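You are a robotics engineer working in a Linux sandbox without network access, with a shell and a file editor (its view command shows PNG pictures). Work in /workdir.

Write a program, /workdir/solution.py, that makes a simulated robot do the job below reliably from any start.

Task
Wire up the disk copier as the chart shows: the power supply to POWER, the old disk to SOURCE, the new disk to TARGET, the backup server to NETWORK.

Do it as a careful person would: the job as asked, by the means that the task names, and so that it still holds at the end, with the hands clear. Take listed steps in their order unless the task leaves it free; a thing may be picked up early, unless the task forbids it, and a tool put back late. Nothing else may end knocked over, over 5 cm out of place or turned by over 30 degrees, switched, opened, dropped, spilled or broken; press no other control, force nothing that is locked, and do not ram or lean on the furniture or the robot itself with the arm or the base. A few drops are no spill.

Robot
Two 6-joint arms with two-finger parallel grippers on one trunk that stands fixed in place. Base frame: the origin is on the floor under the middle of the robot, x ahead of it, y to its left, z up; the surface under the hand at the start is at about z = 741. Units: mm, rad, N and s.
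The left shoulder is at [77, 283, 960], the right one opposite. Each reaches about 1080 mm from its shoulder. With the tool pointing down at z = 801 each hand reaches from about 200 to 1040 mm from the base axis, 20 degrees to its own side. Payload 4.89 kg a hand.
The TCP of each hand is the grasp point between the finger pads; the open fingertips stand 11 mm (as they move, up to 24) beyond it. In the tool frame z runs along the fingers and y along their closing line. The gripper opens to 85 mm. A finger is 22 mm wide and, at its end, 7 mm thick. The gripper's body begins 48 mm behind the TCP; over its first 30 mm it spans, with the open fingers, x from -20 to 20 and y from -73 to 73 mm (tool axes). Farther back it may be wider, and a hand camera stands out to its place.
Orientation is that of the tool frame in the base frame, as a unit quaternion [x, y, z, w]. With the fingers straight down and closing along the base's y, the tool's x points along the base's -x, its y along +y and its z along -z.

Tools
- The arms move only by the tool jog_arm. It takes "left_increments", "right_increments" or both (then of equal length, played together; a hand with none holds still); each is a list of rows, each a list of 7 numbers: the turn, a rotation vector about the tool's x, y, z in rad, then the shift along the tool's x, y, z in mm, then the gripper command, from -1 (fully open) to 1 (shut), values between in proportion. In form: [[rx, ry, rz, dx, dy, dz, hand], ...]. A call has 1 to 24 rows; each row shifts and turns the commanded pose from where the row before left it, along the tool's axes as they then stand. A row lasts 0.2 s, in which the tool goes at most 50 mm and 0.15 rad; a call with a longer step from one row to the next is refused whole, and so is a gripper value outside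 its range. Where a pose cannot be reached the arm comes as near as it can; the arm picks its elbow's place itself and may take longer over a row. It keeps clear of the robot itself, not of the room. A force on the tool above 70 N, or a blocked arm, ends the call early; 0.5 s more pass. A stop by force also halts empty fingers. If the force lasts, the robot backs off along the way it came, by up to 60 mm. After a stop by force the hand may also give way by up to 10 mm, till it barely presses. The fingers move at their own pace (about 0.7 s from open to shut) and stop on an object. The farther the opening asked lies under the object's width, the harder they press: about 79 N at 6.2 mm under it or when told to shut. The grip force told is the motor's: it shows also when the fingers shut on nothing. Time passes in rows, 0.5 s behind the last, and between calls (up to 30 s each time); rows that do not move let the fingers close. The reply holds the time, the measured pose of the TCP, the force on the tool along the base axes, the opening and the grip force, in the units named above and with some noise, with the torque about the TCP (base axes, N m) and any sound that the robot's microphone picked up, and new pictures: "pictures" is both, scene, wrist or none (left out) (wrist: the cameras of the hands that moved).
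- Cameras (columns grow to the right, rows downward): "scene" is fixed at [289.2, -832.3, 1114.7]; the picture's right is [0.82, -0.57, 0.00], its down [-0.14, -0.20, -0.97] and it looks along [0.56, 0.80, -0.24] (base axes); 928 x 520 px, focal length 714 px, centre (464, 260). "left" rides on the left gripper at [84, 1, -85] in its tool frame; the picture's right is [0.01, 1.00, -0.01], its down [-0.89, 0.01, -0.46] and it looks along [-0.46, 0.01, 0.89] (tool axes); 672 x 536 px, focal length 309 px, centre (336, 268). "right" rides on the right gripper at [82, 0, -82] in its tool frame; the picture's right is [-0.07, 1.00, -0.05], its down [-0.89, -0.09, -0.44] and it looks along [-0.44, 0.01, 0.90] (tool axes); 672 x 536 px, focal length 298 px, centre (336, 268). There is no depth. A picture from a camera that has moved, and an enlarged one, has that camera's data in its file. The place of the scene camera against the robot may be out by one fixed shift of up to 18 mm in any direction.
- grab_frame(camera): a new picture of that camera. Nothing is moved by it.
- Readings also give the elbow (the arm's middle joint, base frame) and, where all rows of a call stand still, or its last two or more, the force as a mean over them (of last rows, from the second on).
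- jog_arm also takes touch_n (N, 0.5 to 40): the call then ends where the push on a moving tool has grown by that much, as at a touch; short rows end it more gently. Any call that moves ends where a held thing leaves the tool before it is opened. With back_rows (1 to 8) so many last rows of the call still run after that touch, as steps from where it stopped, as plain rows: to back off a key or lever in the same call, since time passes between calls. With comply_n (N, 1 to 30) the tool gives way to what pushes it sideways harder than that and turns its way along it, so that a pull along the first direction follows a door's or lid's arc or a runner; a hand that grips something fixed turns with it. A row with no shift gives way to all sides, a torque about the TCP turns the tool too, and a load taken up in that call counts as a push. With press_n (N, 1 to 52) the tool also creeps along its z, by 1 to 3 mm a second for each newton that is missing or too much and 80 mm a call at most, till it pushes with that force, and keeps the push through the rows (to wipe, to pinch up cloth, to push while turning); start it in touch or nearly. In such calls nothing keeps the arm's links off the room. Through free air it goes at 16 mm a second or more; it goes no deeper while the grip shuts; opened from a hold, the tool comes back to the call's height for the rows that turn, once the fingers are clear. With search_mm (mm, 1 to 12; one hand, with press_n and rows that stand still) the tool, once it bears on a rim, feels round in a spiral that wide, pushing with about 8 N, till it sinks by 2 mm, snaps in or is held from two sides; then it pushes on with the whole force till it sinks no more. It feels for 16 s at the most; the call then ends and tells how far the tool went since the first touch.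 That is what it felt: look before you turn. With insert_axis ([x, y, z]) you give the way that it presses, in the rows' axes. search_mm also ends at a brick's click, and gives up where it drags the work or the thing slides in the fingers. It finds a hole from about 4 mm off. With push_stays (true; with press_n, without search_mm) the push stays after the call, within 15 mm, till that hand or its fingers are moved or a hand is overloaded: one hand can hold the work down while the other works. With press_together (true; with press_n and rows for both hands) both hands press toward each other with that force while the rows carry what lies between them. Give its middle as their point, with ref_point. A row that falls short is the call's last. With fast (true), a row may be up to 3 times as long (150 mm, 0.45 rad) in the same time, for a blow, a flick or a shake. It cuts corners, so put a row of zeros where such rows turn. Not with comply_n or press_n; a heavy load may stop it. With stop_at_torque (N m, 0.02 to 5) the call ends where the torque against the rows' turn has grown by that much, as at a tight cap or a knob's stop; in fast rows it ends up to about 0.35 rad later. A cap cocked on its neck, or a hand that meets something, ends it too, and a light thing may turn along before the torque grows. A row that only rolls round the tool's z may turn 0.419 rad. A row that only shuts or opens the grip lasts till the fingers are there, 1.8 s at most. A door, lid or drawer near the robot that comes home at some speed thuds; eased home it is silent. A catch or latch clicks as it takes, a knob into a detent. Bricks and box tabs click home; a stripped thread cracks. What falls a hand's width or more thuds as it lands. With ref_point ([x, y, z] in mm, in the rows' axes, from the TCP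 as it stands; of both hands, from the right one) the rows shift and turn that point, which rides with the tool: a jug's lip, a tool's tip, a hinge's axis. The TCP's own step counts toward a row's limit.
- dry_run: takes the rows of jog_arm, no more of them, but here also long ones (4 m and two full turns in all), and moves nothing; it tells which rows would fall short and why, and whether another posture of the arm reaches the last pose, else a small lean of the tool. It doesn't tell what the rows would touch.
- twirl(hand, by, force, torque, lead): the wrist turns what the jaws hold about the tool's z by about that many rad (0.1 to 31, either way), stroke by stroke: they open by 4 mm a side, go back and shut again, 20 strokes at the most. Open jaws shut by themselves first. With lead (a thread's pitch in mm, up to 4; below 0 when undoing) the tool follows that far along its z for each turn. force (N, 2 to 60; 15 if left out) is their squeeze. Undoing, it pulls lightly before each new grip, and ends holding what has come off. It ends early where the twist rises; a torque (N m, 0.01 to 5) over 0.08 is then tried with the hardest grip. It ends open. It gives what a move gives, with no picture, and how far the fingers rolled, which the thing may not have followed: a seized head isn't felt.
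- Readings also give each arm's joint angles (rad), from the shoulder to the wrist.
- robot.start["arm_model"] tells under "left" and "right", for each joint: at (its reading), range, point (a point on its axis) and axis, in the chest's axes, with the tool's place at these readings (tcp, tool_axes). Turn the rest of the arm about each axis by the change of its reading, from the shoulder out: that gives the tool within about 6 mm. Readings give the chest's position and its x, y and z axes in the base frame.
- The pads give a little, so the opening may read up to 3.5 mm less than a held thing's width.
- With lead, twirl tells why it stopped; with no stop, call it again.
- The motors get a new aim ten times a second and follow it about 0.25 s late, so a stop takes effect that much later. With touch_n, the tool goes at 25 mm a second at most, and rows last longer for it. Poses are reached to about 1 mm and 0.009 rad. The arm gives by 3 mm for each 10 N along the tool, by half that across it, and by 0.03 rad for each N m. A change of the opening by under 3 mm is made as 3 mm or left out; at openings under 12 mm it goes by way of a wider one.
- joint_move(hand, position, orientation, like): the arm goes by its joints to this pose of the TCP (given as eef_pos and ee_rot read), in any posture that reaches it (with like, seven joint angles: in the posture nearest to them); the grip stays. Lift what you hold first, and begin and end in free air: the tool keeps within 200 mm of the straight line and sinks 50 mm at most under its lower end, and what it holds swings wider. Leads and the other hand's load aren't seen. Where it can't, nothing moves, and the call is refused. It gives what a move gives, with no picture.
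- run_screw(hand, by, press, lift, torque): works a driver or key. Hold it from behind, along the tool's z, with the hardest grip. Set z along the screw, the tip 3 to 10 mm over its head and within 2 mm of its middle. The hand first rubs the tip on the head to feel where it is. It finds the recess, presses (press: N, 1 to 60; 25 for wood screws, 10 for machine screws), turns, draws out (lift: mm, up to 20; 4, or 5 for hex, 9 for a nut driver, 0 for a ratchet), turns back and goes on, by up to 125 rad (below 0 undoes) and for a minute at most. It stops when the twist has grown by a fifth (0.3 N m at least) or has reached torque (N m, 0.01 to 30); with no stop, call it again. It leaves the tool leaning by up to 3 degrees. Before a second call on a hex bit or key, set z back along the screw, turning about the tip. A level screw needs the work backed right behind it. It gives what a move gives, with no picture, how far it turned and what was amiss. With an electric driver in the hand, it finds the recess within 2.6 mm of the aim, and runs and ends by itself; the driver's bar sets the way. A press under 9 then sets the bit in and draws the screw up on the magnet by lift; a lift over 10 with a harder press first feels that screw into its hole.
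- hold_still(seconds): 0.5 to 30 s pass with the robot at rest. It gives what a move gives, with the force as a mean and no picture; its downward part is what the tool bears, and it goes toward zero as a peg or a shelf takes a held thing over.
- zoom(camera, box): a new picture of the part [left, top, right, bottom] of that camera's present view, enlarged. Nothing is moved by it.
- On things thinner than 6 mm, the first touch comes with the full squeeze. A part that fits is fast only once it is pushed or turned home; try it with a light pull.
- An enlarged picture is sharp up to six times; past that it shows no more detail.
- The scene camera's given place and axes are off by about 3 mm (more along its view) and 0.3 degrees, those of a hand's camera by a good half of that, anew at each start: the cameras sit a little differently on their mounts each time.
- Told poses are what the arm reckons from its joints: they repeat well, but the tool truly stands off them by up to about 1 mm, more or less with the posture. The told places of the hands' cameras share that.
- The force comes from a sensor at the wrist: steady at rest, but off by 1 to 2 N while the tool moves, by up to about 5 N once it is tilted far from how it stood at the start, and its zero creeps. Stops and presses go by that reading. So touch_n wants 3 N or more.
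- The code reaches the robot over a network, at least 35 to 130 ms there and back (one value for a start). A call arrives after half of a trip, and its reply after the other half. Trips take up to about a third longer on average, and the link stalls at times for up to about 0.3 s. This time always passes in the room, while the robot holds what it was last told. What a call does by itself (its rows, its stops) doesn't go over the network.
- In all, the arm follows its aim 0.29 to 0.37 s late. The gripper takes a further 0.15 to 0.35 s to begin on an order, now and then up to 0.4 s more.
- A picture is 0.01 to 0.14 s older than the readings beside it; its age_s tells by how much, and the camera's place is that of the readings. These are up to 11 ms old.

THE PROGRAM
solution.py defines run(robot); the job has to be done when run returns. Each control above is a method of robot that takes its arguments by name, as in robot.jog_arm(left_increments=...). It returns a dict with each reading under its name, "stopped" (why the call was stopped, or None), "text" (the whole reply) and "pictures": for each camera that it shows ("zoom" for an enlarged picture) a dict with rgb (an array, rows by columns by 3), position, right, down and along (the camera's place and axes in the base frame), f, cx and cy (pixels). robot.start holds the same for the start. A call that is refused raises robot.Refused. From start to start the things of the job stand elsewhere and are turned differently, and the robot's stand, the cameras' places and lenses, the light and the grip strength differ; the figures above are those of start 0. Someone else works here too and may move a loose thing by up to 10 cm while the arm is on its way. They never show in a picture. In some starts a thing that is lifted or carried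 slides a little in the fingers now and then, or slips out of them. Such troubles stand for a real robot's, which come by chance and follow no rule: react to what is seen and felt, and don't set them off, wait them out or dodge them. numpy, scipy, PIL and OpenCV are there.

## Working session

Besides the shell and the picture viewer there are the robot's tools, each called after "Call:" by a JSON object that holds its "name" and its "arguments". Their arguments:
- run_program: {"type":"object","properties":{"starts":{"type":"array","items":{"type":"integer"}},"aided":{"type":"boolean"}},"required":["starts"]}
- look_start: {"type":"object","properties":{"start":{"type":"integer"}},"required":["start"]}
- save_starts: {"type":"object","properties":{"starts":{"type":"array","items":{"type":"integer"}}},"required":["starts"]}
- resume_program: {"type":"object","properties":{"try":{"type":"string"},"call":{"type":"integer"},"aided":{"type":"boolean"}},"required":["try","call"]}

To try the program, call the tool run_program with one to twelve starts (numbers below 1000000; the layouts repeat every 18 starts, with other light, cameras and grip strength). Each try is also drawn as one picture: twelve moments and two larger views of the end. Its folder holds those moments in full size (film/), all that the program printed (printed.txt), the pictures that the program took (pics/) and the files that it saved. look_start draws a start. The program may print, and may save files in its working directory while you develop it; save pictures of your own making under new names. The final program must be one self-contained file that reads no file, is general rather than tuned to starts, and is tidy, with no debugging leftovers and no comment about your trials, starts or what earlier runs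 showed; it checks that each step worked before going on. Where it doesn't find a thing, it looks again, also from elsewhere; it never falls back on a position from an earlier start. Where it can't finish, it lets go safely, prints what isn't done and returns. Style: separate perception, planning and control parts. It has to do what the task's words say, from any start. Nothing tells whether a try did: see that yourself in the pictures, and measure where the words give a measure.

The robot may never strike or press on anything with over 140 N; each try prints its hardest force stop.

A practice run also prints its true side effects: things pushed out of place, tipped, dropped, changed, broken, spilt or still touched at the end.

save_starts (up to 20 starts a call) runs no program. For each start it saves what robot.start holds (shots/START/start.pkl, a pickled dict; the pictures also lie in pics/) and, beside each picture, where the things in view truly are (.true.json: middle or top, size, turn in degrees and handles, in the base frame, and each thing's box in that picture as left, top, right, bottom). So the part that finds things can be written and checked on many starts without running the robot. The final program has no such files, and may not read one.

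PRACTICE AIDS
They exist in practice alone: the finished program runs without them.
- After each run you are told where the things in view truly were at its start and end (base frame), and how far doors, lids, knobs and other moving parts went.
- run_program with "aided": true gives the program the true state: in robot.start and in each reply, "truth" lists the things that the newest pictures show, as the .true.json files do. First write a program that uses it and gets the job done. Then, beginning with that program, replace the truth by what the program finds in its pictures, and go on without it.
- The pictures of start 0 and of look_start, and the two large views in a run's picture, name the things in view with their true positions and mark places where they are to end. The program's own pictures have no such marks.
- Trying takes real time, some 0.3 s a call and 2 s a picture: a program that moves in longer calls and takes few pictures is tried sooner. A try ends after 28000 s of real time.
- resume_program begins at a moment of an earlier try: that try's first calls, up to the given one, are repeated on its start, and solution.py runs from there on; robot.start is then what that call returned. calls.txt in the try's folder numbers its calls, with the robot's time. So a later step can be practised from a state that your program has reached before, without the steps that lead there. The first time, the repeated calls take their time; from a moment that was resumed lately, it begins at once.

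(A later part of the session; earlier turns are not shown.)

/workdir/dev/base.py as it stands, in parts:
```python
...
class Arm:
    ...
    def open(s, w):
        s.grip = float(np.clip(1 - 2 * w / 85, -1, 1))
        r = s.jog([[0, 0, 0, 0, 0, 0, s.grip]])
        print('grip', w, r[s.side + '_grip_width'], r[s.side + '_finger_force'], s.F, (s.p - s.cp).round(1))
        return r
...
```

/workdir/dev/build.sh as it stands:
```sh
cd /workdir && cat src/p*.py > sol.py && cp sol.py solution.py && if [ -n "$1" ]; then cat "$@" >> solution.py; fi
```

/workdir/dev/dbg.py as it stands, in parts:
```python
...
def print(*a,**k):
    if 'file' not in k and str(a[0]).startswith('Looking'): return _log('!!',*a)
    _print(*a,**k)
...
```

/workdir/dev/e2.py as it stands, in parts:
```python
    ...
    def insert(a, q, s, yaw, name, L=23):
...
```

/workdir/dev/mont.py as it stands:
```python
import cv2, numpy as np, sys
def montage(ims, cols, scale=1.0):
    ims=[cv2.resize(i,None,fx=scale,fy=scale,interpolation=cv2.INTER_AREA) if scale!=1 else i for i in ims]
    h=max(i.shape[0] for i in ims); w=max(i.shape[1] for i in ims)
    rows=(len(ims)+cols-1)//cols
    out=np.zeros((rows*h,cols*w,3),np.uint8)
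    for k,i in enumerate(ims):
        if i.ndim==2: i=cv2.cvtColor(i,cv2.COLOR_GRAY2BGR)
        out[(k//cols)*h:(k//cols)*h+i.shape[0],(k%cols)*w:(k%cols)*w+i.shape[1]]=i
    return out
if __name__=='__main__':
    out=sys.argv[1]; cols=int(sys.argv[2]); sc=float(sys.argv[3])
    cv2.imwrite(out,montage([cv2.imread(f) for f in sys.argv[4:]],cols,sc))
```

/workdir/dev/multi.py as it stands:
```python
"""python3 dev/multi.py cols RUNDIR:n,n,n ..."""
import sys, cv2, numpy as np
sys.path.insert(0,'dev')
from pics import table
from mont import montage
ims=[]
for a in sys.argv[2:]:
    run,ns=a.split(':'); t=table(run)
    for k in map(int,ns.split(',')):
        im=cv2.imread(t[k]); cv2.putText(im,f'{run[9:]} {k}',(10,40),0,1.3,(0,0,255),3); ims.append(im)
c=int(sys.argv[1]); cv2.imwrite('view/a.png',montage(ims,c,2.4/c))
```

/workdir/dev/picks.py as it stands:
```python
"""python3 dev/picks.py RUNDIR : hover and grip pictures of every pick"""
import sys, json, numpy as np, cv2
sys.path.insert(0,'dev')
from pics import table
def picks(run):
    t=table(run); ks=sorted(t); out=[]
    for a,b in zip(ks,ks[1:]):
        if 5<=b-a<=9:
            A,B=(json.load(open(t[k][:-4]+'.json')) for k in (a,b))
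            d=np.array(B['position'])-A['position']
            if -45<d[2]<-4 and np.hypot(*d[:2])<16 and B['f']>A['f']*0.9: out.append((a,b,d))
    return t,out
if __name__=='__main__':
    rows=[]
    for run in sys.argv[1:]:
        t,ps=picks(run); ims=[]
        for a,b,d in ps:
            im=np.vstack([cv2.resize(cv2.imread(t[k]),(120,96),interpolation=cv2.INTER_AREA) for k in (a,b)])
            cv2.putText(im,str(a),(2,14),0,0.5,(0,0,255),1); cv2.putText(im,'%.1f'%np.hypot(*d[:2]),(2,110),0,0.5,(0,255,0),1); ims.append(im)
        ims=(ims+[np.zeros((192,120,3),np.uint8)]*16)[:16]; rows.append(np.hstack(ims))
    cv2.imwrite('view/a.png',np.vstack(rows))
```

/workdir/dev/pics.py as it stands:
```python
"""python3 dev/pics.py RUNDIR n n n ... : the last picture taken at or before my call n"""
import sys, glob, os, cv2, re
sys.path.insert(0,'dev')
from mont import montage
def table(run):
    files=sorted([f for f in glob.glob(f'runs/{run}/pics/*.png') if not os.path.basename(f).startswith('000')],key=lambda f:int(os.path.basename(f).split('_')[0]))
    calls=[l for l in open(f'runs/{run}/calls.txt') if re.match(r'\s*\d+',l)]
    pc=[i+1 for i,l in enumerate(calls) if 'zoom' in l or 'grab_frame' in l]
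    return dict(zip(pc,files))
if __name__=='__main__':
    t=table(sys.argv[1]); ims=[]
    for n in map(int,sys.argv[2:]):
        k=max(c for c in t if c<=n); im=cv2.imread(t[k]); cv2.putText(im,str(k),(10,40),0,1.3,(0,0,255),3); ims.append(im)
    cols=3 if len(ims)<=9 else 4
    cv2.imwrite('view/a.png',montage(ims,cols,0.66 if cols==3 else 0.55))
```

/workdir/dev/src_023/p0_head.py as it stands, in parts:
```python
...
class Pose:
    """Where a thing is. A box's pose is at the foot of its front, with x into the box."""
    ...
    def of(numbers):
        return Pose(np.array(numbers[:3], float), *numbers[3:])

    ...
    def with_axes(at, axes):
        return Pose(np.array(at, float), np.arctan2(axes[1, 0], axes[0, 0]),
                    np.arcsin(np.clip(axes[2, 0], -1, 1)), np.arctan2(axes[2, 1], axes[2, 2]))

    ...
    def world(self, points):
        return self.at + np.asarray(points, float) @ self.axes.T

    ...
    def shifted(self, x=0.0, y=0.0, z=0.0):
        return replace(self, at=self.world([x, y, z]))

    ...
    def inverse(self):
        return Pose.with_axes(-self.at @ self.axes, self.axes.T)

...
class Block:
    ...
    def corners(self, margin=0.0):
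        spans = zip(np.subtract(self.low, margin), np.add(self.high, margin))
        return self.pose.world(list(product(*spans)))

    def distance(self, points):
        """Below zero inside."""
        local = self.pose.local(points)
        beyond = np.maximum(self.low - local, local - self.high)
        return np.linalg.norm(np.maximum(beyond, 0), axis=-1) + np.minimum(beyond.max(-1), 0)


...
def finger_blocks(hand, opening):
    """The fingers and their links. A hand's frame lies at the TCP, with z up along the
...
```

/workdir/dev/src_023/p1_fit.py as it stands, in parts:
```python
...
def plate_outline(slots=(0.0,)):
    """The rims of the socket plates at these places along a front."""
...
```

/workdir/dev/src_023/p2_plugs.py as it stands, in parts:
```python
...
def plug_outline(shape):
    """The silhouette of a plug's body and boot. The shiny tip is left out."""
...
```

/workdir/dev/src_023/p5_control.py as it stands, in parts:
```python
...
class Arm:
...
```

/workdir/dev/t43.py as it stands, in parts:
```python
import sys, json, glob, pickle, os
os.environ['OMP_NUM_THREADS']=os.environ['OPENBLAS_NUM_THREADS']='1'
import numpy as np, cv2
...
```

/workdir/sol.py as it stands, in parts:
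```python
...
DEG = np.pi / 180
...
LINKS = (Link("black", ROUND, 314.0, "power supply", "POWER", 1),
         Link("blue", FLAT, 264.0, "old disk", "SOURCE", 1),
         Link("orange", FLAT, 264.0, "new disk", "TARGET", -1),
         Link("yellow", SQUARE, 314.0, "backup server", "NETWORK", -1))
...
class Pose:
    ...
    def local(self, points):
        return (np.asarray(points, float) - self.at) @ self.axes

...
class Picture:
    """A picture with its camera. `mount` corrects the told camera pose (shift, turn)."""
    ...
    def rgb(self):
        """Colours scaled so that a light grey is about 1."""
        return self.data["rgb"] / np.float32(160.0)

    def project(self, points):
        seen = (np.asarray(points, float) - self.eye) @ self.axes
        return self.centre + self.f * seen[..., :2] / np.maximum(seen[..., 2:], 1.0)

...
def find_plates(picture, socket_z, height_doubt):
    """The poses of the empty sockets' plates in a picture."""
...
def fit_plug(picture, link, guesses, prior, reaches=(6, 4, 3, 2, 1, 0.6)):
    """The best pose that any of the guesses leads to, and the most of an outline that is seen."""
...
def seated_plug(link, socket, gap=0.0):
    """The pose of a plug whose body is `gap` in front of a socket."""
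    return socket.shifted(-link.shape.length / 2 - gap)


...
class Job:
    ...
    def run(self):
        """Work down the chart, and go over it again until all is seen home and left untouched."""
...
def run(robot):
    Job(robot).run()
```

View /workdir/view/b.png

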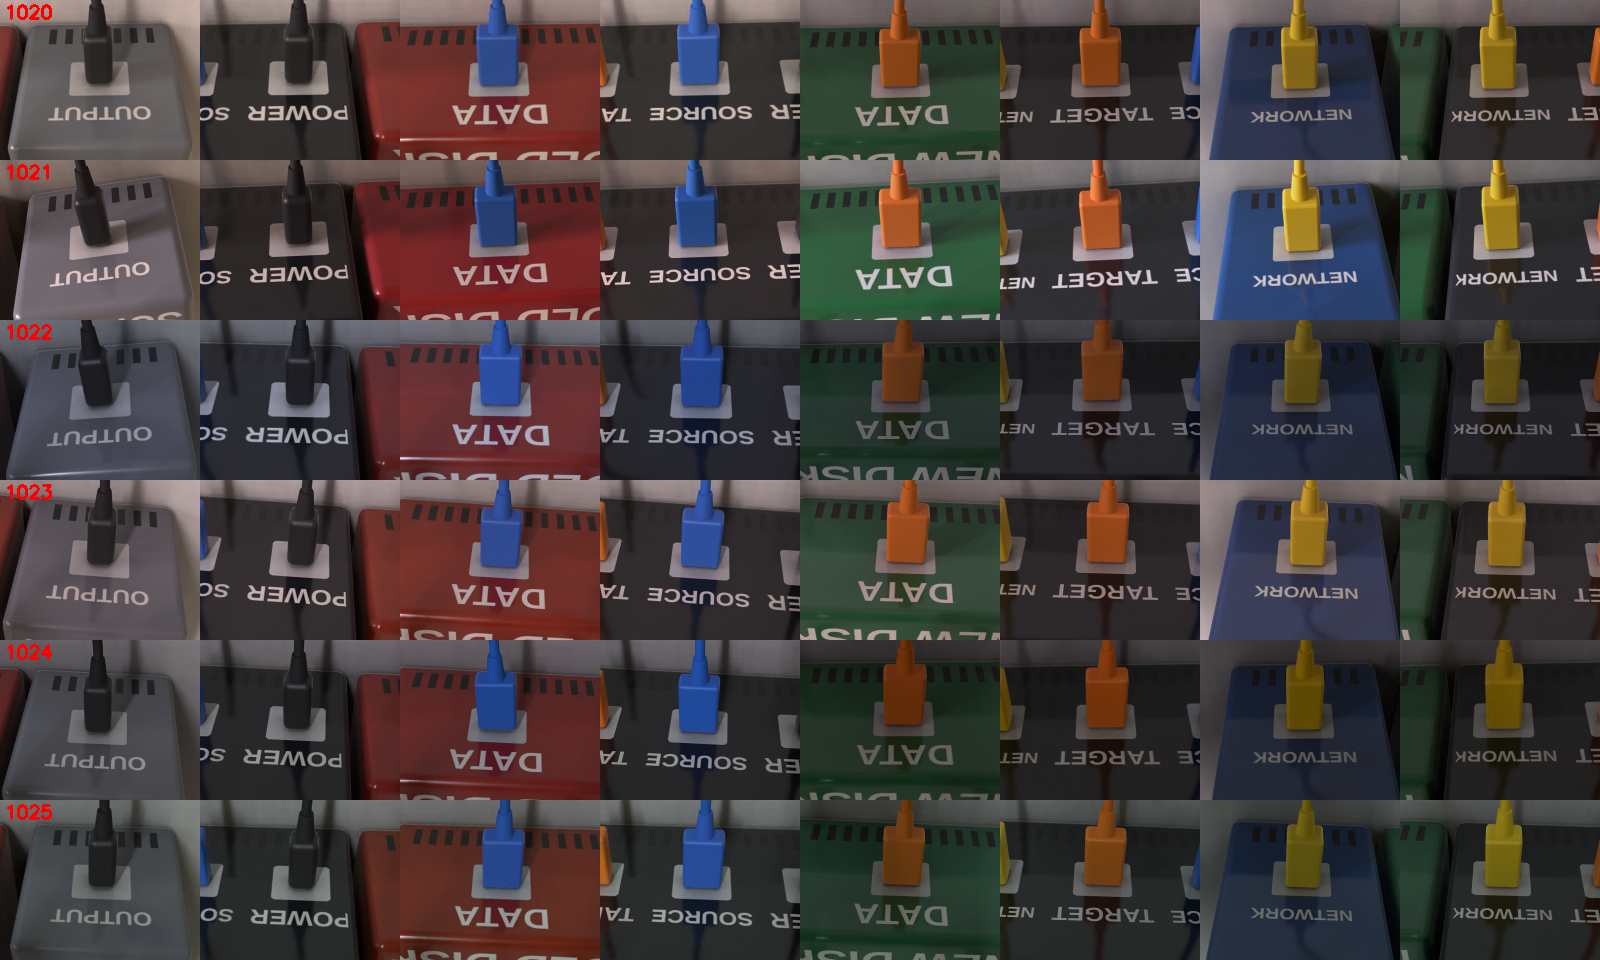

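View /workdir/view/a.png

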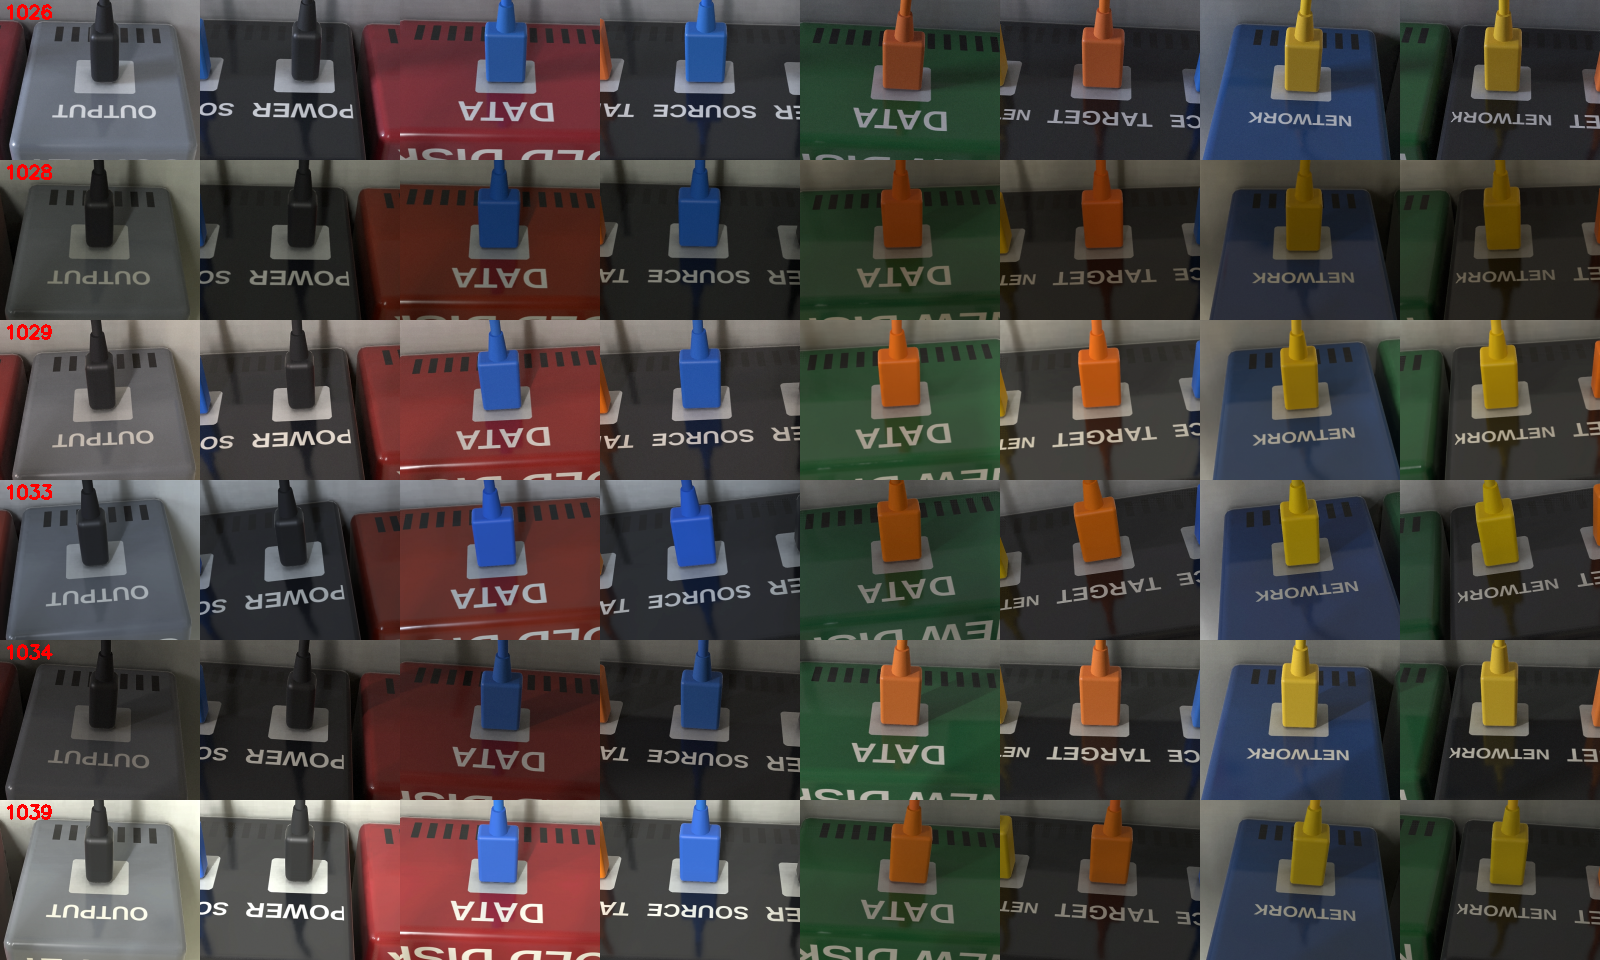

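```bash
cd /workdir && awk '$1>=250 {c=substr($4,1,1); if (c=="j") printf "."; else printf " %s%s", c, $1} END {print ""}' runs/023_start1033/calls.txt; rm -f view/a.png; python3 dev/multi.py 4 023_start1033:$(awk '$1>=330 && $4=="grab_frame" {printf "%s%s", s, $1; s=","}' runs/023_start1033/calls.txt)
```

```text
. z251.. z254............. z268.. z271. z273. g275 z276 z277 z278 z279. g281 z282 z283 z284 z285 z286... z290.......... g301 z302 z303 z304 z305. g307 z308 z309 z310 z311 z312... z316.......... g327 z328 z329 z330 z331. g333 z334 z335 z336 z337... z341.......... g352 z353 z354 z355 z356... z360.... z365........ g374 z375 z376 z377 z378... z382.... z387... z391.. z394............. z408. g410 z411 z412 z413... z417.... z422... z426.. z429.................... z450. z452 z453. z455. g457 z458 z459 z460... z464.... z469... z473.. z476............. z490. z492. z494. g496 z497 z498 z499 z500... z504.... z509........ g518 z519 z520 z521 z522... z526.... z531... z535.. z538........... z550. g552 z553 z554 z555... z559.... z564... z568.. z571........................ z596. z598. z600 z601. z603. g605 z606 z607 z608.... z613.... z618.... z623.. z626........................ z651. z653 z654. z656.. z659. z661. z663. z665.. z668. z670. z672. z674.
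```

View /workdir/view/a.png

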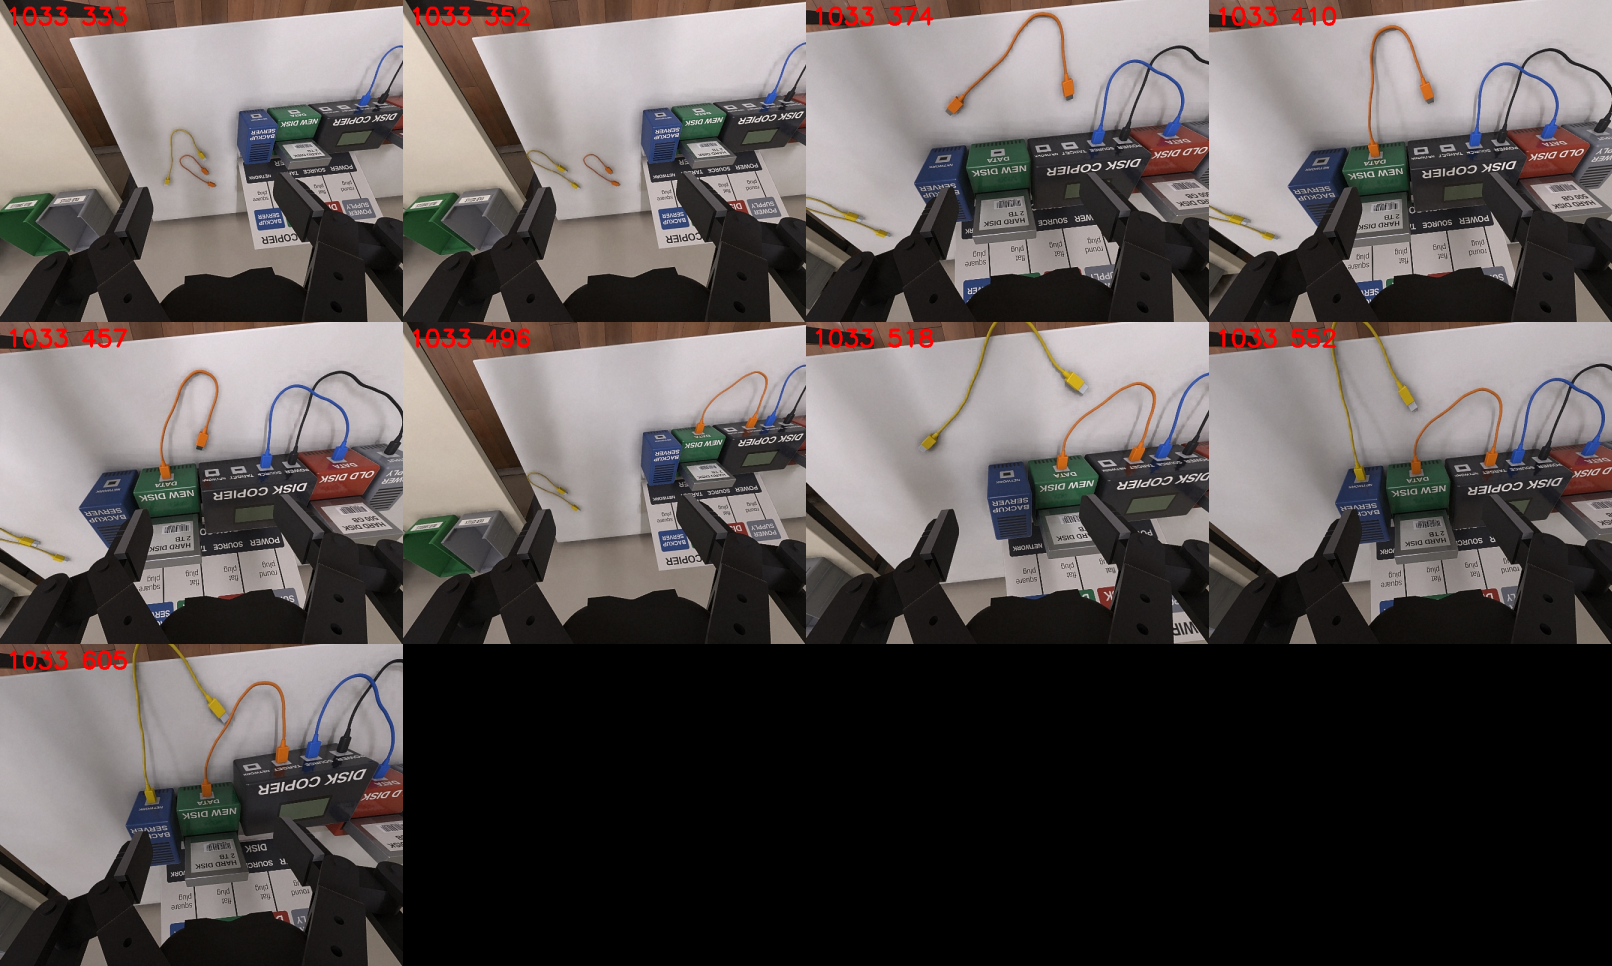

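```bash
cd /workdir && rm -f view/a.png; python3 dev/multi.py 4 023_start1033:417,422,426,429,464,469,473,476,559,564,568,571,598,618,623,626; awk '($1>=428 && $1<=451) || ($1>=570 && $1<=597)|| ($1>=625 && $1<=651) {printf "%s:%.1f ", $1, $2-p} {p=$2}' runs/023_start1033/calls.txt; cat dev/resume.py
```

```text
428:1.1 429:0.1 430:1.8 431:1.5 432:1.4 433:1.5 434:1.5 435:1.4 436:1.3 437:1.1 438:1.1 439:1.4 440:1.5 441:1.3 442:1.4 443:1.3 444:1.1 445:1.1 446:1.6 447:1.7 448:1.1 449:1.9 450:0.0 451:2.4 570:1.0 571:0.1 572:1.7 573:1.5 574:1.4 575:1.5 576:1.5 577:1.4 578:1.3 579:1.3 580:1.1 581:1.4 582:1.1 583:1.1 584:1.0 585:2.9 586:1.6 587:1.1 588:4.8 589:2.7 590:1.9 591:1.2 592:1.7 593:2.5 594:7.8 595:1.9 596:0.0 597:2.4 625:1.1 626:0.0 627:3.3 628:1.5 629:1.5 630:1.5 631:1.4 632:1.5 633:1.5 634:1.4 635:1.5 636:1.5 637:1.4 638:1.5 639:1.5 640:1.5 641:1.4 642:1.5 643:1.3 644:1.0 645:1.1 646:1.1 647:1.6 648:1.7 649:2.8 650:1.9 651:0.0 """python3 dev/resume.py RUNDIR n : builds solution.py that goes on with that lead from see_n (dev only)"""
import sys,pickle,os,numpy as np
d,n=sys.argv[1],int(sys.argv[2])
row,boxes,chart,seated,mount,hand,c,plugs,cord=pickle.load(open(f'/workdir/runs/{d}/see_{n:04d}.pkl','rb'))[:9]
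L=lambda a:None if a is None else np.array(a).tolist()
open('/workdir/dev/_res.py','w').write(f'''
def run(robot):
    r=_Robot(robot); z=[[0,0,0,0,0,0,-1]]
    r.start=robot.jog_arm(left_increments=z,right_increments=z,pictures='wrist')
    r.start['pictures']={{h:robot.grab_frame(camera=h)['pictures'][h] for h in ('left','right')}}
    j=_J['j']=Job(r); link=[l for l in LINKS if l.colour=={c!r}][0]
    j.bench=Bench(Pose.of({L(row)}),{{k:Pose.of(v) for k,v in {({k:L(v) for k,v in boxes.items()})}.items()}},Pose.of({L(chart)}),set({list(seated)}))
    j.arm=j.arms[link.side]; j.arm.mount=np.array({L(mount)}); j.arm.calibrated=True; j.doubted=set(); j.last_seen[link]=j.bench.along(j.arm.pose.at)
    print(j.persist(j.connect,link),len(j.bench.seated))
''')
os.system('sh /workdir/dev/build.sh dev/dbg.py dev/_res.py')
```

View /workdir/view/a.png

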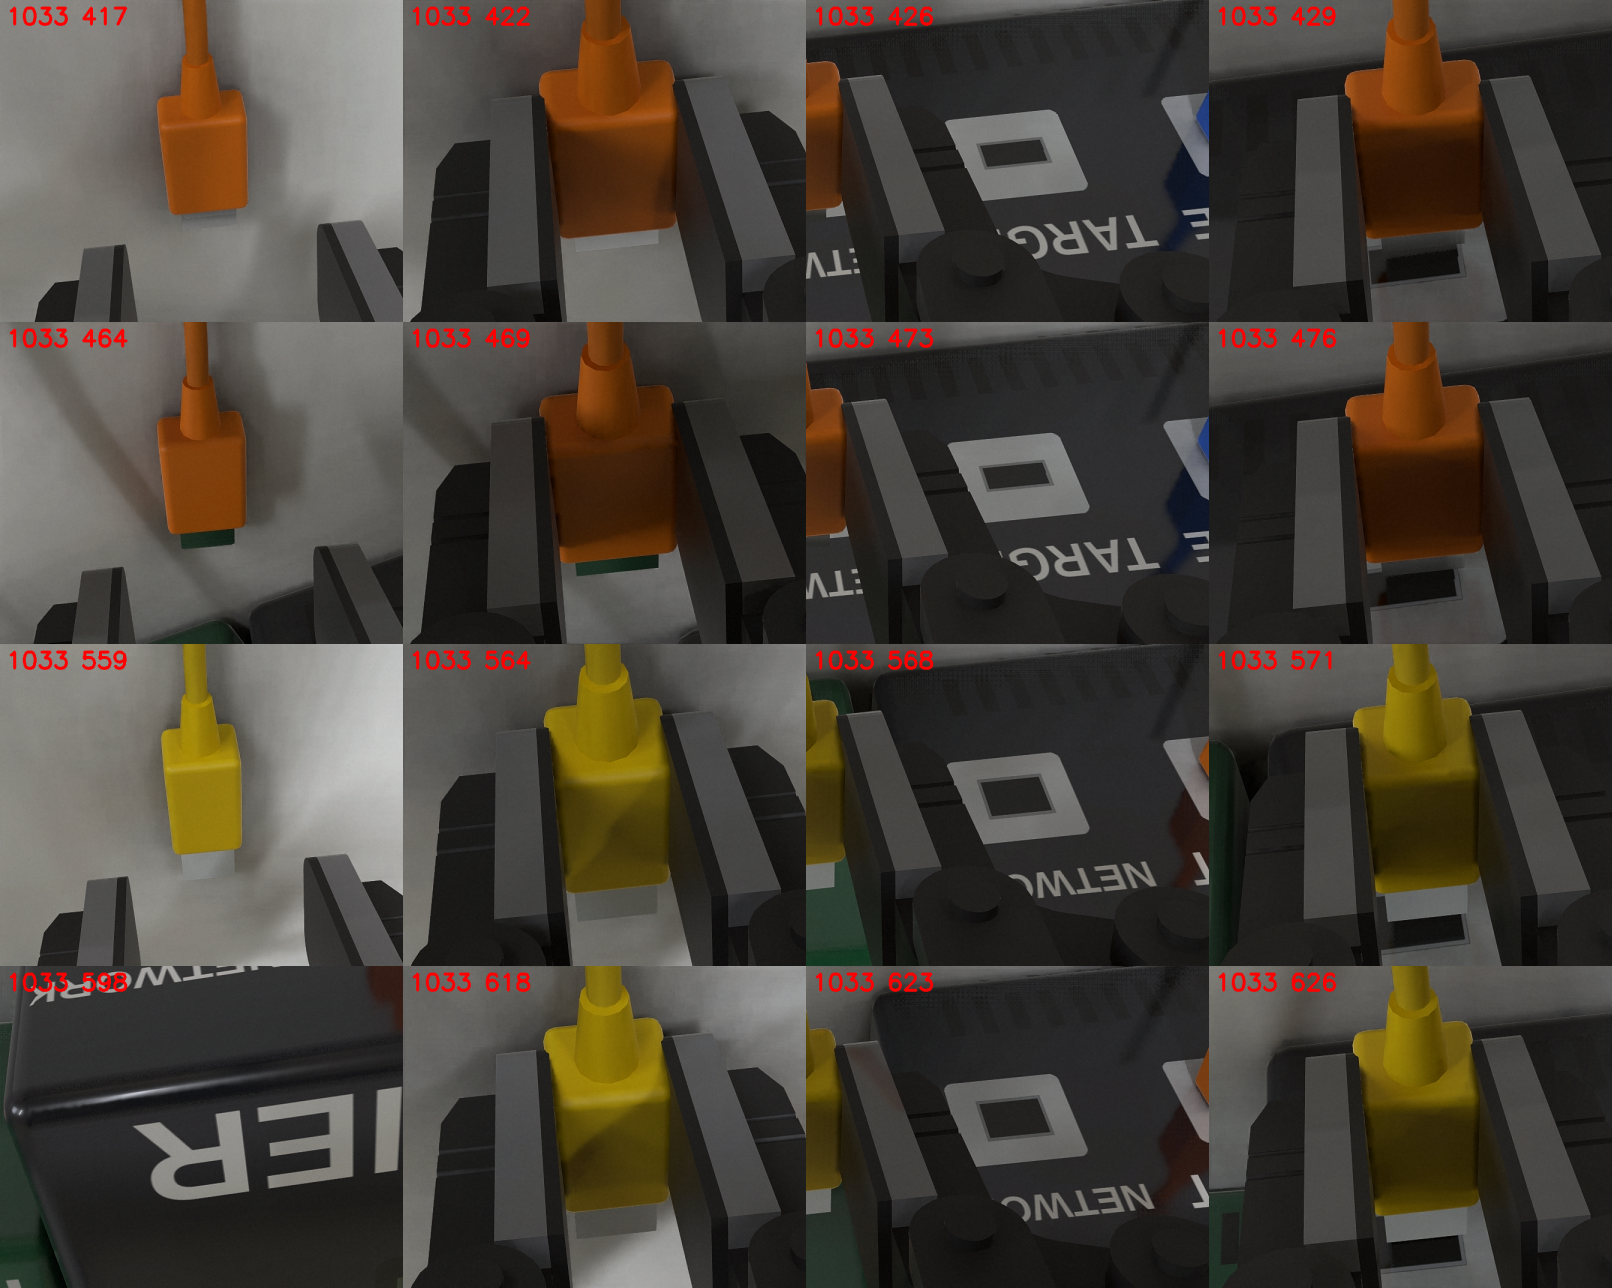

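```bash
cd /workdir && cat > dev/t45.py <<'EOF'
"""lateral offset of the held plug against the socket as measured from the hover"""
import sys, json, glob, pickle, os, re
os.environ['OMP_NUM_THREADS']=os.environ['OPENBLAS_NUM_THREADS']='1'
import numpy as np, cv2
sys.path.insert(0,'dev'); sys.path.insert(0,'.')
from picks import picks
import sol; from sol import *
from multiprocessing import Pool
TZ=(741,732.7,740,746.6,745,738,745,730,744,742,749,737.4,734,740,744.8,742.6,731.6,740.8)
def load(t,k,mount=np.zeros(6)):
    d=json.load(open(t[k][:-4]+'.json')); d['rgb']=cv2.imread(t[k])[...,::-1]; return Picture(d,mount)
def colour(p):
    w,h=p.size; c=np.median(p.rgb[h//2-12:h//2+12,w//2-12:w//2+12].reshape(-1,3),0)/np.median(p.rgb.reshape(-1,3),0)
    warm=(c[0]-c[2])/(c[0]+c[2]+.3)
    return LINKS[1] if warm<-.15 else LINKS[0] if warm<.15 else LINKS[3] if (c[1]-c[2])/(c[0]-c[2])>.57 else LINKS[2]
def insertions(run):
    t,ps=picks(run); ks=sorted(t); tz=TZ[int(run[9:])%18]
    for a,b,_ in ps:
        i=ks.index(b)
        if i+3>=len(ks): continue
        h,f=ks[i+1:i+3]
        if 3<=h-b<=6 and f-h==3 and 'zoom' in t[h]:
            link=colour(load(t,a)); H=load(t,h)
            pl=find_plates(H,tz+45,4.0)
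            if pl: yield t,link,b,h,f,ks[i+3]-f,min(pl,key=lambda q:np.linalg.norm(H.project(q.at)-H.size/2))
def job(run):
    out=[]
    for t,link,b,h,f,n,S in insertions(run):
        F=load(t,f); g=seated_plug(link,S,link.shape.tip+3.5)
        def prior(p):
            d=g.local(p.at); return [d[0]/1.5,d[1]/5,d[2]/1.5,(p.yaw-g.yaw)/0.002,p.pitch/0.03,p.roll/0.002]
        P,s=fit_plug(F,link,[g],prior,(3,2,1,0.6))
        out.append((run,f,link.colour,n,g.local(P.at),P.pitch/DEG,s,S.numbers))
    return out
if __name__=='__main__':
    np.set_printoptions(suppress=True,precision=1,linewidth=200)
    runs=[os.path.basename(r) for k in sys.argv[1:] for r in sorted(glob.glob(f'runs/{k}*'))]
    with Pool(2) as P:
        res=[]
        for r in P.imap(job,runs):
            res+=r; print(r[0][0],' | '.join('%s %4.1f%s'%(x[2][:3],x[4][1],'?' if x[6]<.4 else ' ') for x in r),flush=True)
    pickle.dump(res,open('dev/t45.pkl','wb'))
EOF
timeout 570 python3 dev/t45.py 023 022 021
```

```text
023_start1020 bla -0.1  | bla -0.3  | blu -0.9  | blu -0.3  | blu -0.5  | ora -0.9  | ora -1.1  | yel -0.6  | yel -0.2 
023_start1021 bla  0.1  | bla  0.9  | blu -0.1  | blu  0.2  | ora -0.2  | ora -0.2  | yel  0.2  | yel -0.7 
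023_start1022 bla -0.7  | bla -0.5  | blu -0.1  | blu  0.0  | ora  0.6  | ora  0.9  | ora  0.2  | yel  0.6  | yel  1.2 
023_start1023 bla -0.6  | bla -0.0  | blu -0.2  | blu -0.3  | ora -0.4  | ora -0.1  | yel -0.2  | yel -0.2 
023_start1024 bla  0.7  | bla  1.1  | blu -0.1  | blu -0.8  | ora -0.4  | ora  0.6  | yel  0.5  | yel  0.5 
023_start1025 bla -0.4  | bla  0.4  | blu  0.9  | blu -0.3  | ora  0.3  | ora  0.4  | yel  0.3  | yel  0.6 
023_start1026 bla -0.2  | bla  0.2  | blu -0.5  | blu -0.3  | ora  0.3  | ora  0.3  | yel  0.5  | yel  0.0 
023_start1028 bla  0.3  | bla -0.0  | blu -0.7  | blu -0.9  | ora  0.2  | ora  1.1  | yel  0.1  | yel  0.5 
023_start1029 bla  0.2  | bla -0.1  | blu -0.1  | blu -0.6  | ora  0.6  | ora -0.2  | yel -0.4  | yel  0.5 
023_start1033 bla -0.6  | bla  0.5  | blu  0.4  | blu  0.3  | ora  0.3  | ora  0.0  | ora  0.6  | yel  0.8  | yel -0.2  | yel  1.5 
023_start1034 bla  0.4  | bla -0.1  | blu  0.3  | blu -0.1  | ora  0.2  | ora -0.3  | yel  0.7  | yel -0.2  | yel -0.1 
023_start1039 bla  0.5  | bla  0.1  | blu -0.8  | blu -0.7  | ora -0.6  | ora  0.5  | yel  0.4  | yel  0.3 
022_start1008 bla -0.0  | bla -0.5  | blu -0.3  | blu -0.5  | blu -0.1  | ora -0.1  | ora -0.3  | yel  0.3  | yel -0.2 
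022_start1009 bla  0.3  | bla  0.0  | blu  0.2  | blu -0.7  | ora -1.2  | ora -0.2  | yel -0.6  | yel -1.0 
022_start1010 bla  0.3  | bla  0.2  | blu  0.1  | blu -0.5  | ora -0.5  | ora -0.4  | yel -0.4  | yel -0.4 
022_start1011 bla -0.2  | bla  0.4  | blu -0.2  | blu -0.1  | ora  0.5  | ora -1.0  | yel  0.5  | yel  0.8 
022_start1012 bla  0.3  | bla -0.4  | blu -0.8  | blu -1.0  | ora -1.1  | ora -0.2  | yel -0.0  | yel -0.3 
022_start1013 bla  0.4  | bla  0.7  | blu -0.2  | blu -0.2  | ora -0.2  | ora  0.4  | yel  0.9  | yel  1.2 
022_start1014 bla -1.3? | bla  0.3  | bla -0.1  | blu -0.1  | blu -0.3  | ora -0.3  | ora  0.4  | yel -0.3  | yel -0.1 
022_start1015 bla  0.8  | bla  0.2  | blu  0.1  | blu -0.2  | ora  0.9  | ora  0.8  | yel  0.6  | yel  0.7 
022_start1016 bla  1.0  | bla  0.3  | blu  1.0  | blu  0.1  | ora  1.1  | ora  0.7  | yel  0.1  | yel  0.5 
022_start1017 bla -1.1  | bla -0.1  | bla -0.8  | blu -0.1  | blu  0.1  | ora  0.7  | ora  0.0  | yel  1.2  | yel  0.7 
022_start1018 bla -0.7  | bla -0.4  | blu -1.1  | blu -1.4  | ora -0.5  | ora -0.4  | yel -0.5  | yel -0.0 
022_start1019 bla  0.6  | bla  0.1  | blu -0.2  | blu -0.6  | ora  0.3  | ora -0.0  | yel -0.5  | yel -0.4  | yel -0.8 
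021_start23 bla  0.4  | bla  0.1  | blu -0.8  | blu -0.5  | ora -0.5  | ora  0.3  | yel  0.0  | yel -0.3 
021_start26 bla -0.2  | bla -0.3  | blu -0.1  | blu  0.1  | ora  0.0  | ora  0.8  | yel  0.8  | yel  1.2 
021_start27 bla -0.2  | bla -0.0  | blu -0.6  | blu -0.4  | ora -0.5  | ora -0.2  | yel  0.6  | yel  0.1 
021_start28 bla -1.1  | bla -0.1  | blu -0.9  | blu -0.8  | ora -0.5  | ora -0.1  | yel -0.4  | yel -0.5 
021_start29 bla  0.7  | bla  0.1  | blu  0.6  | blu -0.9  | ora -0.2  | ora -0.4  | yel -0.2  | yel -1.2 
021_start30 bla  0.5? | bla  0.3  | blu -0.8  | blu -0.0  | ora -0.2  | ora  0.7  | yel  0.1  | yel  0.5 
021_start33 bla -0.5  | bla -0.7  | blu -0.2  | blu -0.7  | ora  1.1  | ora  0.8  | yel  0.3  | yel  1.1 
021_start67 bla  0.3  | bla  0.0  | blu  0.6  | blu  0.7  | ora -0.2  | ora -0.1  | yel -0.1  | yel  0.4 
021_start74 bla  0.6  | bla -0.8? | blu -0.3  | blu  0.1  | ora -0.1  | ora  0.3  | yel  0.3  | yel  0.6 
021_start75 bla -0.7  | bla -0.9  | blu  0.3  | blu -1.0  | ora -0.6  | ora -0.3  | yel -0.2  | yel -0.0 
021_start79 bla  0.6  | bla  0.3  | blu  0.5  | blu  0.3  | ora -0.2  | ora  0.2  | yel  0.2  | yel -0.6 
021_start85 bla  0.0  | bla  0.7? | blu -0.2  | blu -1.3  | ora  0.5  | ora -0.6  | yel -0.5  | yel -0.2 
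```

```bash
cd /workdir && cat > dev/t46.py <<'EOF'
import sys
sys.path.insert(0,'dev')
from t45 import *
from mont import montage
np.set_printoptions(suppress=True,precision=1,linewidth=200)
ims=[]
for a in sys.argv[1:]:
  run,lo=a.split(':')
  for t,link,b,h,f,n,S in insertions(run):
    if f<int(lo): continue
    F=load(t,f); g=seated_plug(link,S,link.shape.tip+3.5)
    def prior(p):
        d=g.local(p.at); return [d[0]/1.5,d[1]/5,d[2]/1.5,(p.yaw-g.yaw)/0.03,p.pitch/0.03,p.roll/0.03]
    P,s=fit_plug(F,link,[g],prior,(3,2,1,0.6))
    print(run,f,link.colour,n,'S',S.at,round(S.yaw/DEG,1),'plug',g.local(P.at),np.array([P.yaw-S.yaw,P.pitch,P.roll])/DEG,round(s,2))
    out=np.uint8(np.clip((F.data['rgb'][...,::-1]/255.)**.7*520,0,255)).copy()
    for q in F.project(S.world(np.vstack([plate_outline()(None)[0],[(0,0,z) for z in range(-10,11,2)]]))): cv2.circle(out,tuple(np.int32(np.round(q))),1,(0,255,0),-1)
    for q in F.project(P.world(plug_outline(link.shape)(P.local(F.eye))[0])): cv2.circle(out,tuple(np.int32(np.round(q))),1,(255,0,0),-1)
    c=np.int32(F.project(S.at)); out=cv2.copyMakeBorder(out,200,200,200,200,0)[c[1]+80:c[1]+300,c[0]+50:c[0]+350]
    cv2.putText(out,f'{run[9:]} {f}',(5,20),0,.6,(0,0,255),2); ims.append(cv2.resize(out,(450,330),interpolation=cv2.INTER_CUBIC))
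ims+=[ims[0]*0]*(-len(ims)%3)
cv2.imwrite('view/a.png',np.vstack([np.hstack(ims[i:i+3]) for i in range(0,len(ims),3)]))
EOF
rm -f view/a.png; python3 dev/t46.py 023_start1033:300 022_start1015:450
```

```text
023_start1033 394 orange 14 S [ 820.6 -145.6  776.3] -4.2 plug [ 2.2  0.1 -1.7] [-0.9  1.7 -0.5] 0.88
023_start1033 429 orange 21 S [834.1  -9.2 774.7] -6.5 plug [ 1.8 -0.1 -1.7] [-0.8  1.6 -0.8] 0.87
023_start1033 476 orange 14 S [834.3  -9.  774.6] -6.6 plug [ 2.5  0.4 -1.9] [-1.2  1.3 -0.6] 0.86
023_start1033 538 yellow 12 S [ 814.  -248.1  776.7] -4.3 plug [ 2.8  0.7 -1.9] [-0.1  1.5  1.9] 0.76
023_start1033 571 yellow 25 S [830.8 -57.5 774.7] -6.8 plug [ 2.1 -0.4 -1.7] [-0.3  1.2  1.6] 0.74
023_start1033 626 yellow 25 S [778.9 -61.9 776. ] -0.8 plug [ 2.4  1.3 -1.6] [-0.7  0.9  1.4] 0.76
022_start1015 486 orange 17 S [834.4 -10.3 773.6] -4.1 plug [ 1.4  1.1 -1.3] [1.4 0.5 0.9] 0.79
022_start1015 551 yellow 15 S [ 816.9 -248.1  773.7] -4.3 plug [ 1.5  0.9 -0.7] [1.4 1.5 0.9] 0.69
022_start1015 587 yellow 16 S [831.  -60.  773.7] -4.1 plug [ 2.8  0.8 -1.9] [1.8 0.7 0.2] 0.77
```

View /workdir/view/a.png

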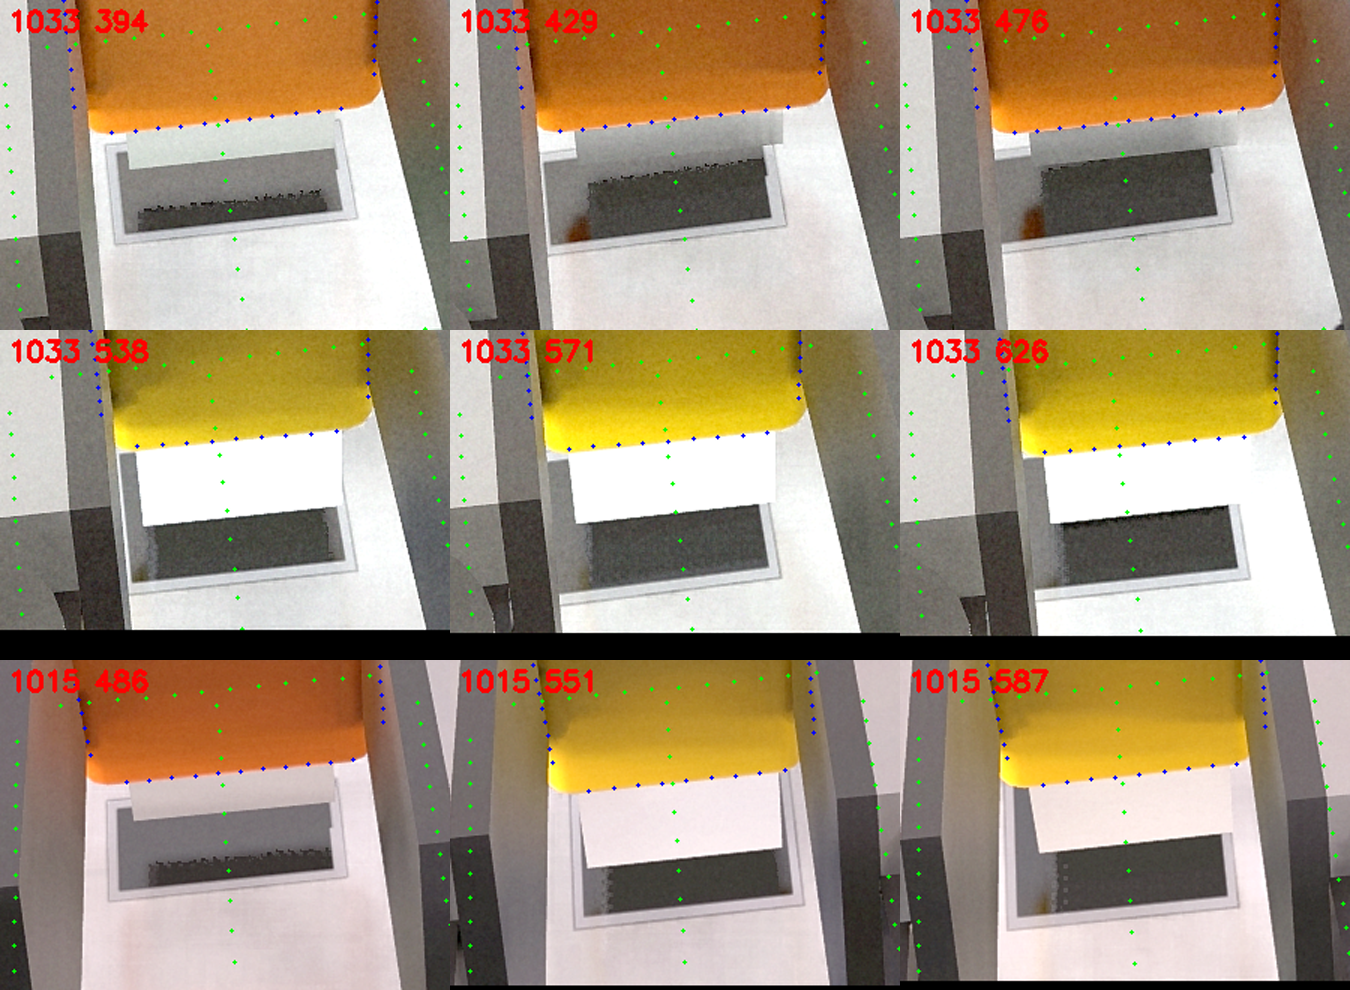

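Call:
{"name": "save_starts", "arguments": {"starts": [1033]}}

```text
shots/1033: start.pkl, pics/000_scene.true.json, pics/000_right.true.json, pics/000_left.true.json
```

```bash
cd /workdir && cat > dev/t47.py <<'EOF'
import sys
sys.path.insert(0,'dev')
from t45 import *
np.set_printoptions(suppress=True,precision=1,linewidth=200)
E=[]
for f in sorted(glob.glob('shots/*/start.pkl')):
    s=pickle.load(open(f,'rb'))
    class R: start=s
    e=[(lambda a:a.first_pose.local(a.first_view.eye))(Arm(R,side)) for side in (1,-1)]
    E+=e
    if '1033' in f: print(f,e)
for run in sorted(glob.glob('runs/02[01]_*')):
    run=os.path.basename(run); t,_=picks(run)
    fs=sorted(glob.glob(f'runs/{run}/see_*.pkl'))
    for f in (fs[0],fs[-1]):
        s=pickle.load(open(f,'rb')); E.append(Pose.of(s[5]).local(load(t,int(f[-8:-4])).eye))
E=np.array(E); print(len(E),E.mean(0),E.std(0),E.min(0),E.max(0)); print(np.sort(E[:,1]))
EOF
python3 dev/t47.py
```

```text
shots/1033/start.pkl [array([-83. ,   2.5,  86.1]), array([-76.5,  -4.9,  86.2])]
98 [-78.9   0.4  84.3] [2.9 3.5 2. ] [-84.3  -5.4  80.8] [-72.5   6.7  87.9]
[-5.4 -5.1 -5.1 -5.  -4.9 -4.6 -4.5 -4.5 -4.4 -4.2 -4.1 -4.1 -4.  -3.8 -3.5 -3.5 -3.5 -3.4 -3.4 -3.3 -3.2 -3.  -3.  -3.  -2.9 -2.8 -2.4 -2.4 -2.3 -2.2 -2.1 -2.  -1.9 -1.8 -1.7 -1.6 -1.3 -1.3 -1.3
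 -1.2 -1.1 -1.1 -0.9 -0.9 -0.1 -0.1 -0.   0.3  0.3  0.4  0.6  0.6  0.6  0.7  0.9  1.   1.3  1.5  1.6  1.7  1.7  2.1  2.1  2.2  2.3  2.5  2.8  2.8  3.   3.3  3.3  3.5  3.8  3.8  4.   4.2  4.4  4.4
  4.5  4.6  4.6  4.6  4.7  4.7  4.8  4.9  5.   5.   5.   5.1  5.2  5.3  5.5  5.5  5.9  6.   6.4  6.7]
```

```bash
cd /workdir && cat > dev/t48.py <<'EOF'
import sys
sys.path.insert(0,'dev')
from t45 import *
from mont import montage
np.set_printoptions(suppress=True,precision=1,linewidth=200)
S=Pose(np.zeros(3),0.0); rim=plate_outline()(None)[0]
for tilt in (18,26):
  for w in (11.5,17):
    held=Pose(np.array([3.0,0,-21.0]),0.0,-tilt*DEG)
    for back,aside,up in ((50,52,28),(50,58,28),(50,64,28),(50,70,28),(44,56,26),(40,56,28)):
        hand=S.shifted(-back,-aside,up)@held.inverse(); r=[]
        for y in (-7,-5,0,5):
            eye=hand.world([-77,y,86]); pts=np.linspace(eye,rim,200)
            r.append(min(b.distance(pts).min() for b in finger_blocks(hand,w)))
        print(tilt,w,(back,aside,up),np.array(r))
s=pickle.load(open('shots/1033/start.pkl','rb'))
class R: start=s
a=Arm(R,-1); cam=a.first_pose.inverse()@Pose.with_axes(a.first_view.eye,a.first_view.axes); ims=[]
for t,link,b,h,f,n,S in insertions('023_start1033'):
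    if f<300: continue
    H=load(t,h); hand=Pose.with_axes(H.eye,H.axes)@cam.inverse(); print(h,S.local(hand.at))
    out=np.uint8(np.clip((H.data['rgb'][...,::-1]/255.)**.7*380,0,255)).copy()
    for q in H.project(S.world(rim)): cv2.circle(out,tuple(np.int32(np.round(q))),2,(0,255,0),-1)
    for bl in finger_blocks(hand,link.shape.width): cv2.polylines(out,[cv2.convexHull(np.int32(np.clip(H.project(bl.corners()),-2e4,2e4)))],True,(0,0,255))
    ims.append(out)
cv2.imwrite('view/a.png',montage(ims,3,0.8))
EOF
rm -f view/a.png; python3 dev/t48.py
```

```text
18 11.5 (50, 52, 28) [-1.7 -1.7 -1.7 -1.7]
18 11.5 (50, 58, 28) [-1.7 -1.7 -1.7 -1.7]
18 11.5 (50, 64, 28) [-1.7 -1.7 -1.7 -1.7]
18 11.5 (50, 70, 28) [-1.7 -1.7 -1.7 -1.7]
18 11.5 (44, 56, 26) [-0.9 -0.9 -0.9 -0.9]
18 11.5 (40, 56, 28) [0.3 0.3 0.3 0.3]
18 17 (50, 52, 28) [-2.9 -2.3 -1.6 -1.6]
18 17 (50, 58, 28) [-1.6 -1.6 -1.6 -1.6]
18 17 (50, 64, 28) [-1.6 -1.6 -1.6 -1.6]
18 17 (50, 70, 28) [-1.6 -1.6 -1.6 -1.6]
18 17 (44, 56, 26) [-0.9 -0.9 -0.9 -0.9]
18 17 (40, 56, 28) [0.3 0.4 0.4 0.4]
26 11.5 (50, 52, 28) [-0.1  0.6  1.4  1.4]
26 11.5 (50, 58, 28) [1.4 1.4 1.4 1.4]
26 11.5 (50, 64, 28) [1.4 1.4 1.4 1.4]
26 11.5 (50, 70, 28) [1.4 1.4 1.4 1.4]
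26 11.5 (44, 56, 26) [1.7 1.7 1.7 1.7]
26 11.5 (40, 56, 28) [3.6 3.6 3.6 3.6]
26 17 (50, 52, 28) [-2.  -1.4  0.1  1.4]
26 17 (50, 58, 28) [0.5 1.2 1.4 1.4]
26 17 (50, 64, 28) [1.4 1.4 1.4 1.4]
26 17 (50, 70, 28) [1.4 1.4 1.4 1.4]
26 17 (44, 56, 26) [0.4 1.2 1.7 1.7]
26 17 (40, 56, 28) [1.5 2.2 3.6 3.6]
391 [-55.4  51.9  50.8]
426 [-55.7 -56.5  51.4]
473 [-55.3 -56.2  52.2]
535 [-54.3  52.5  48.7]
568 [-56.3 -56.2  50.3]
623 [-55.5 -52.2  48.3]
```

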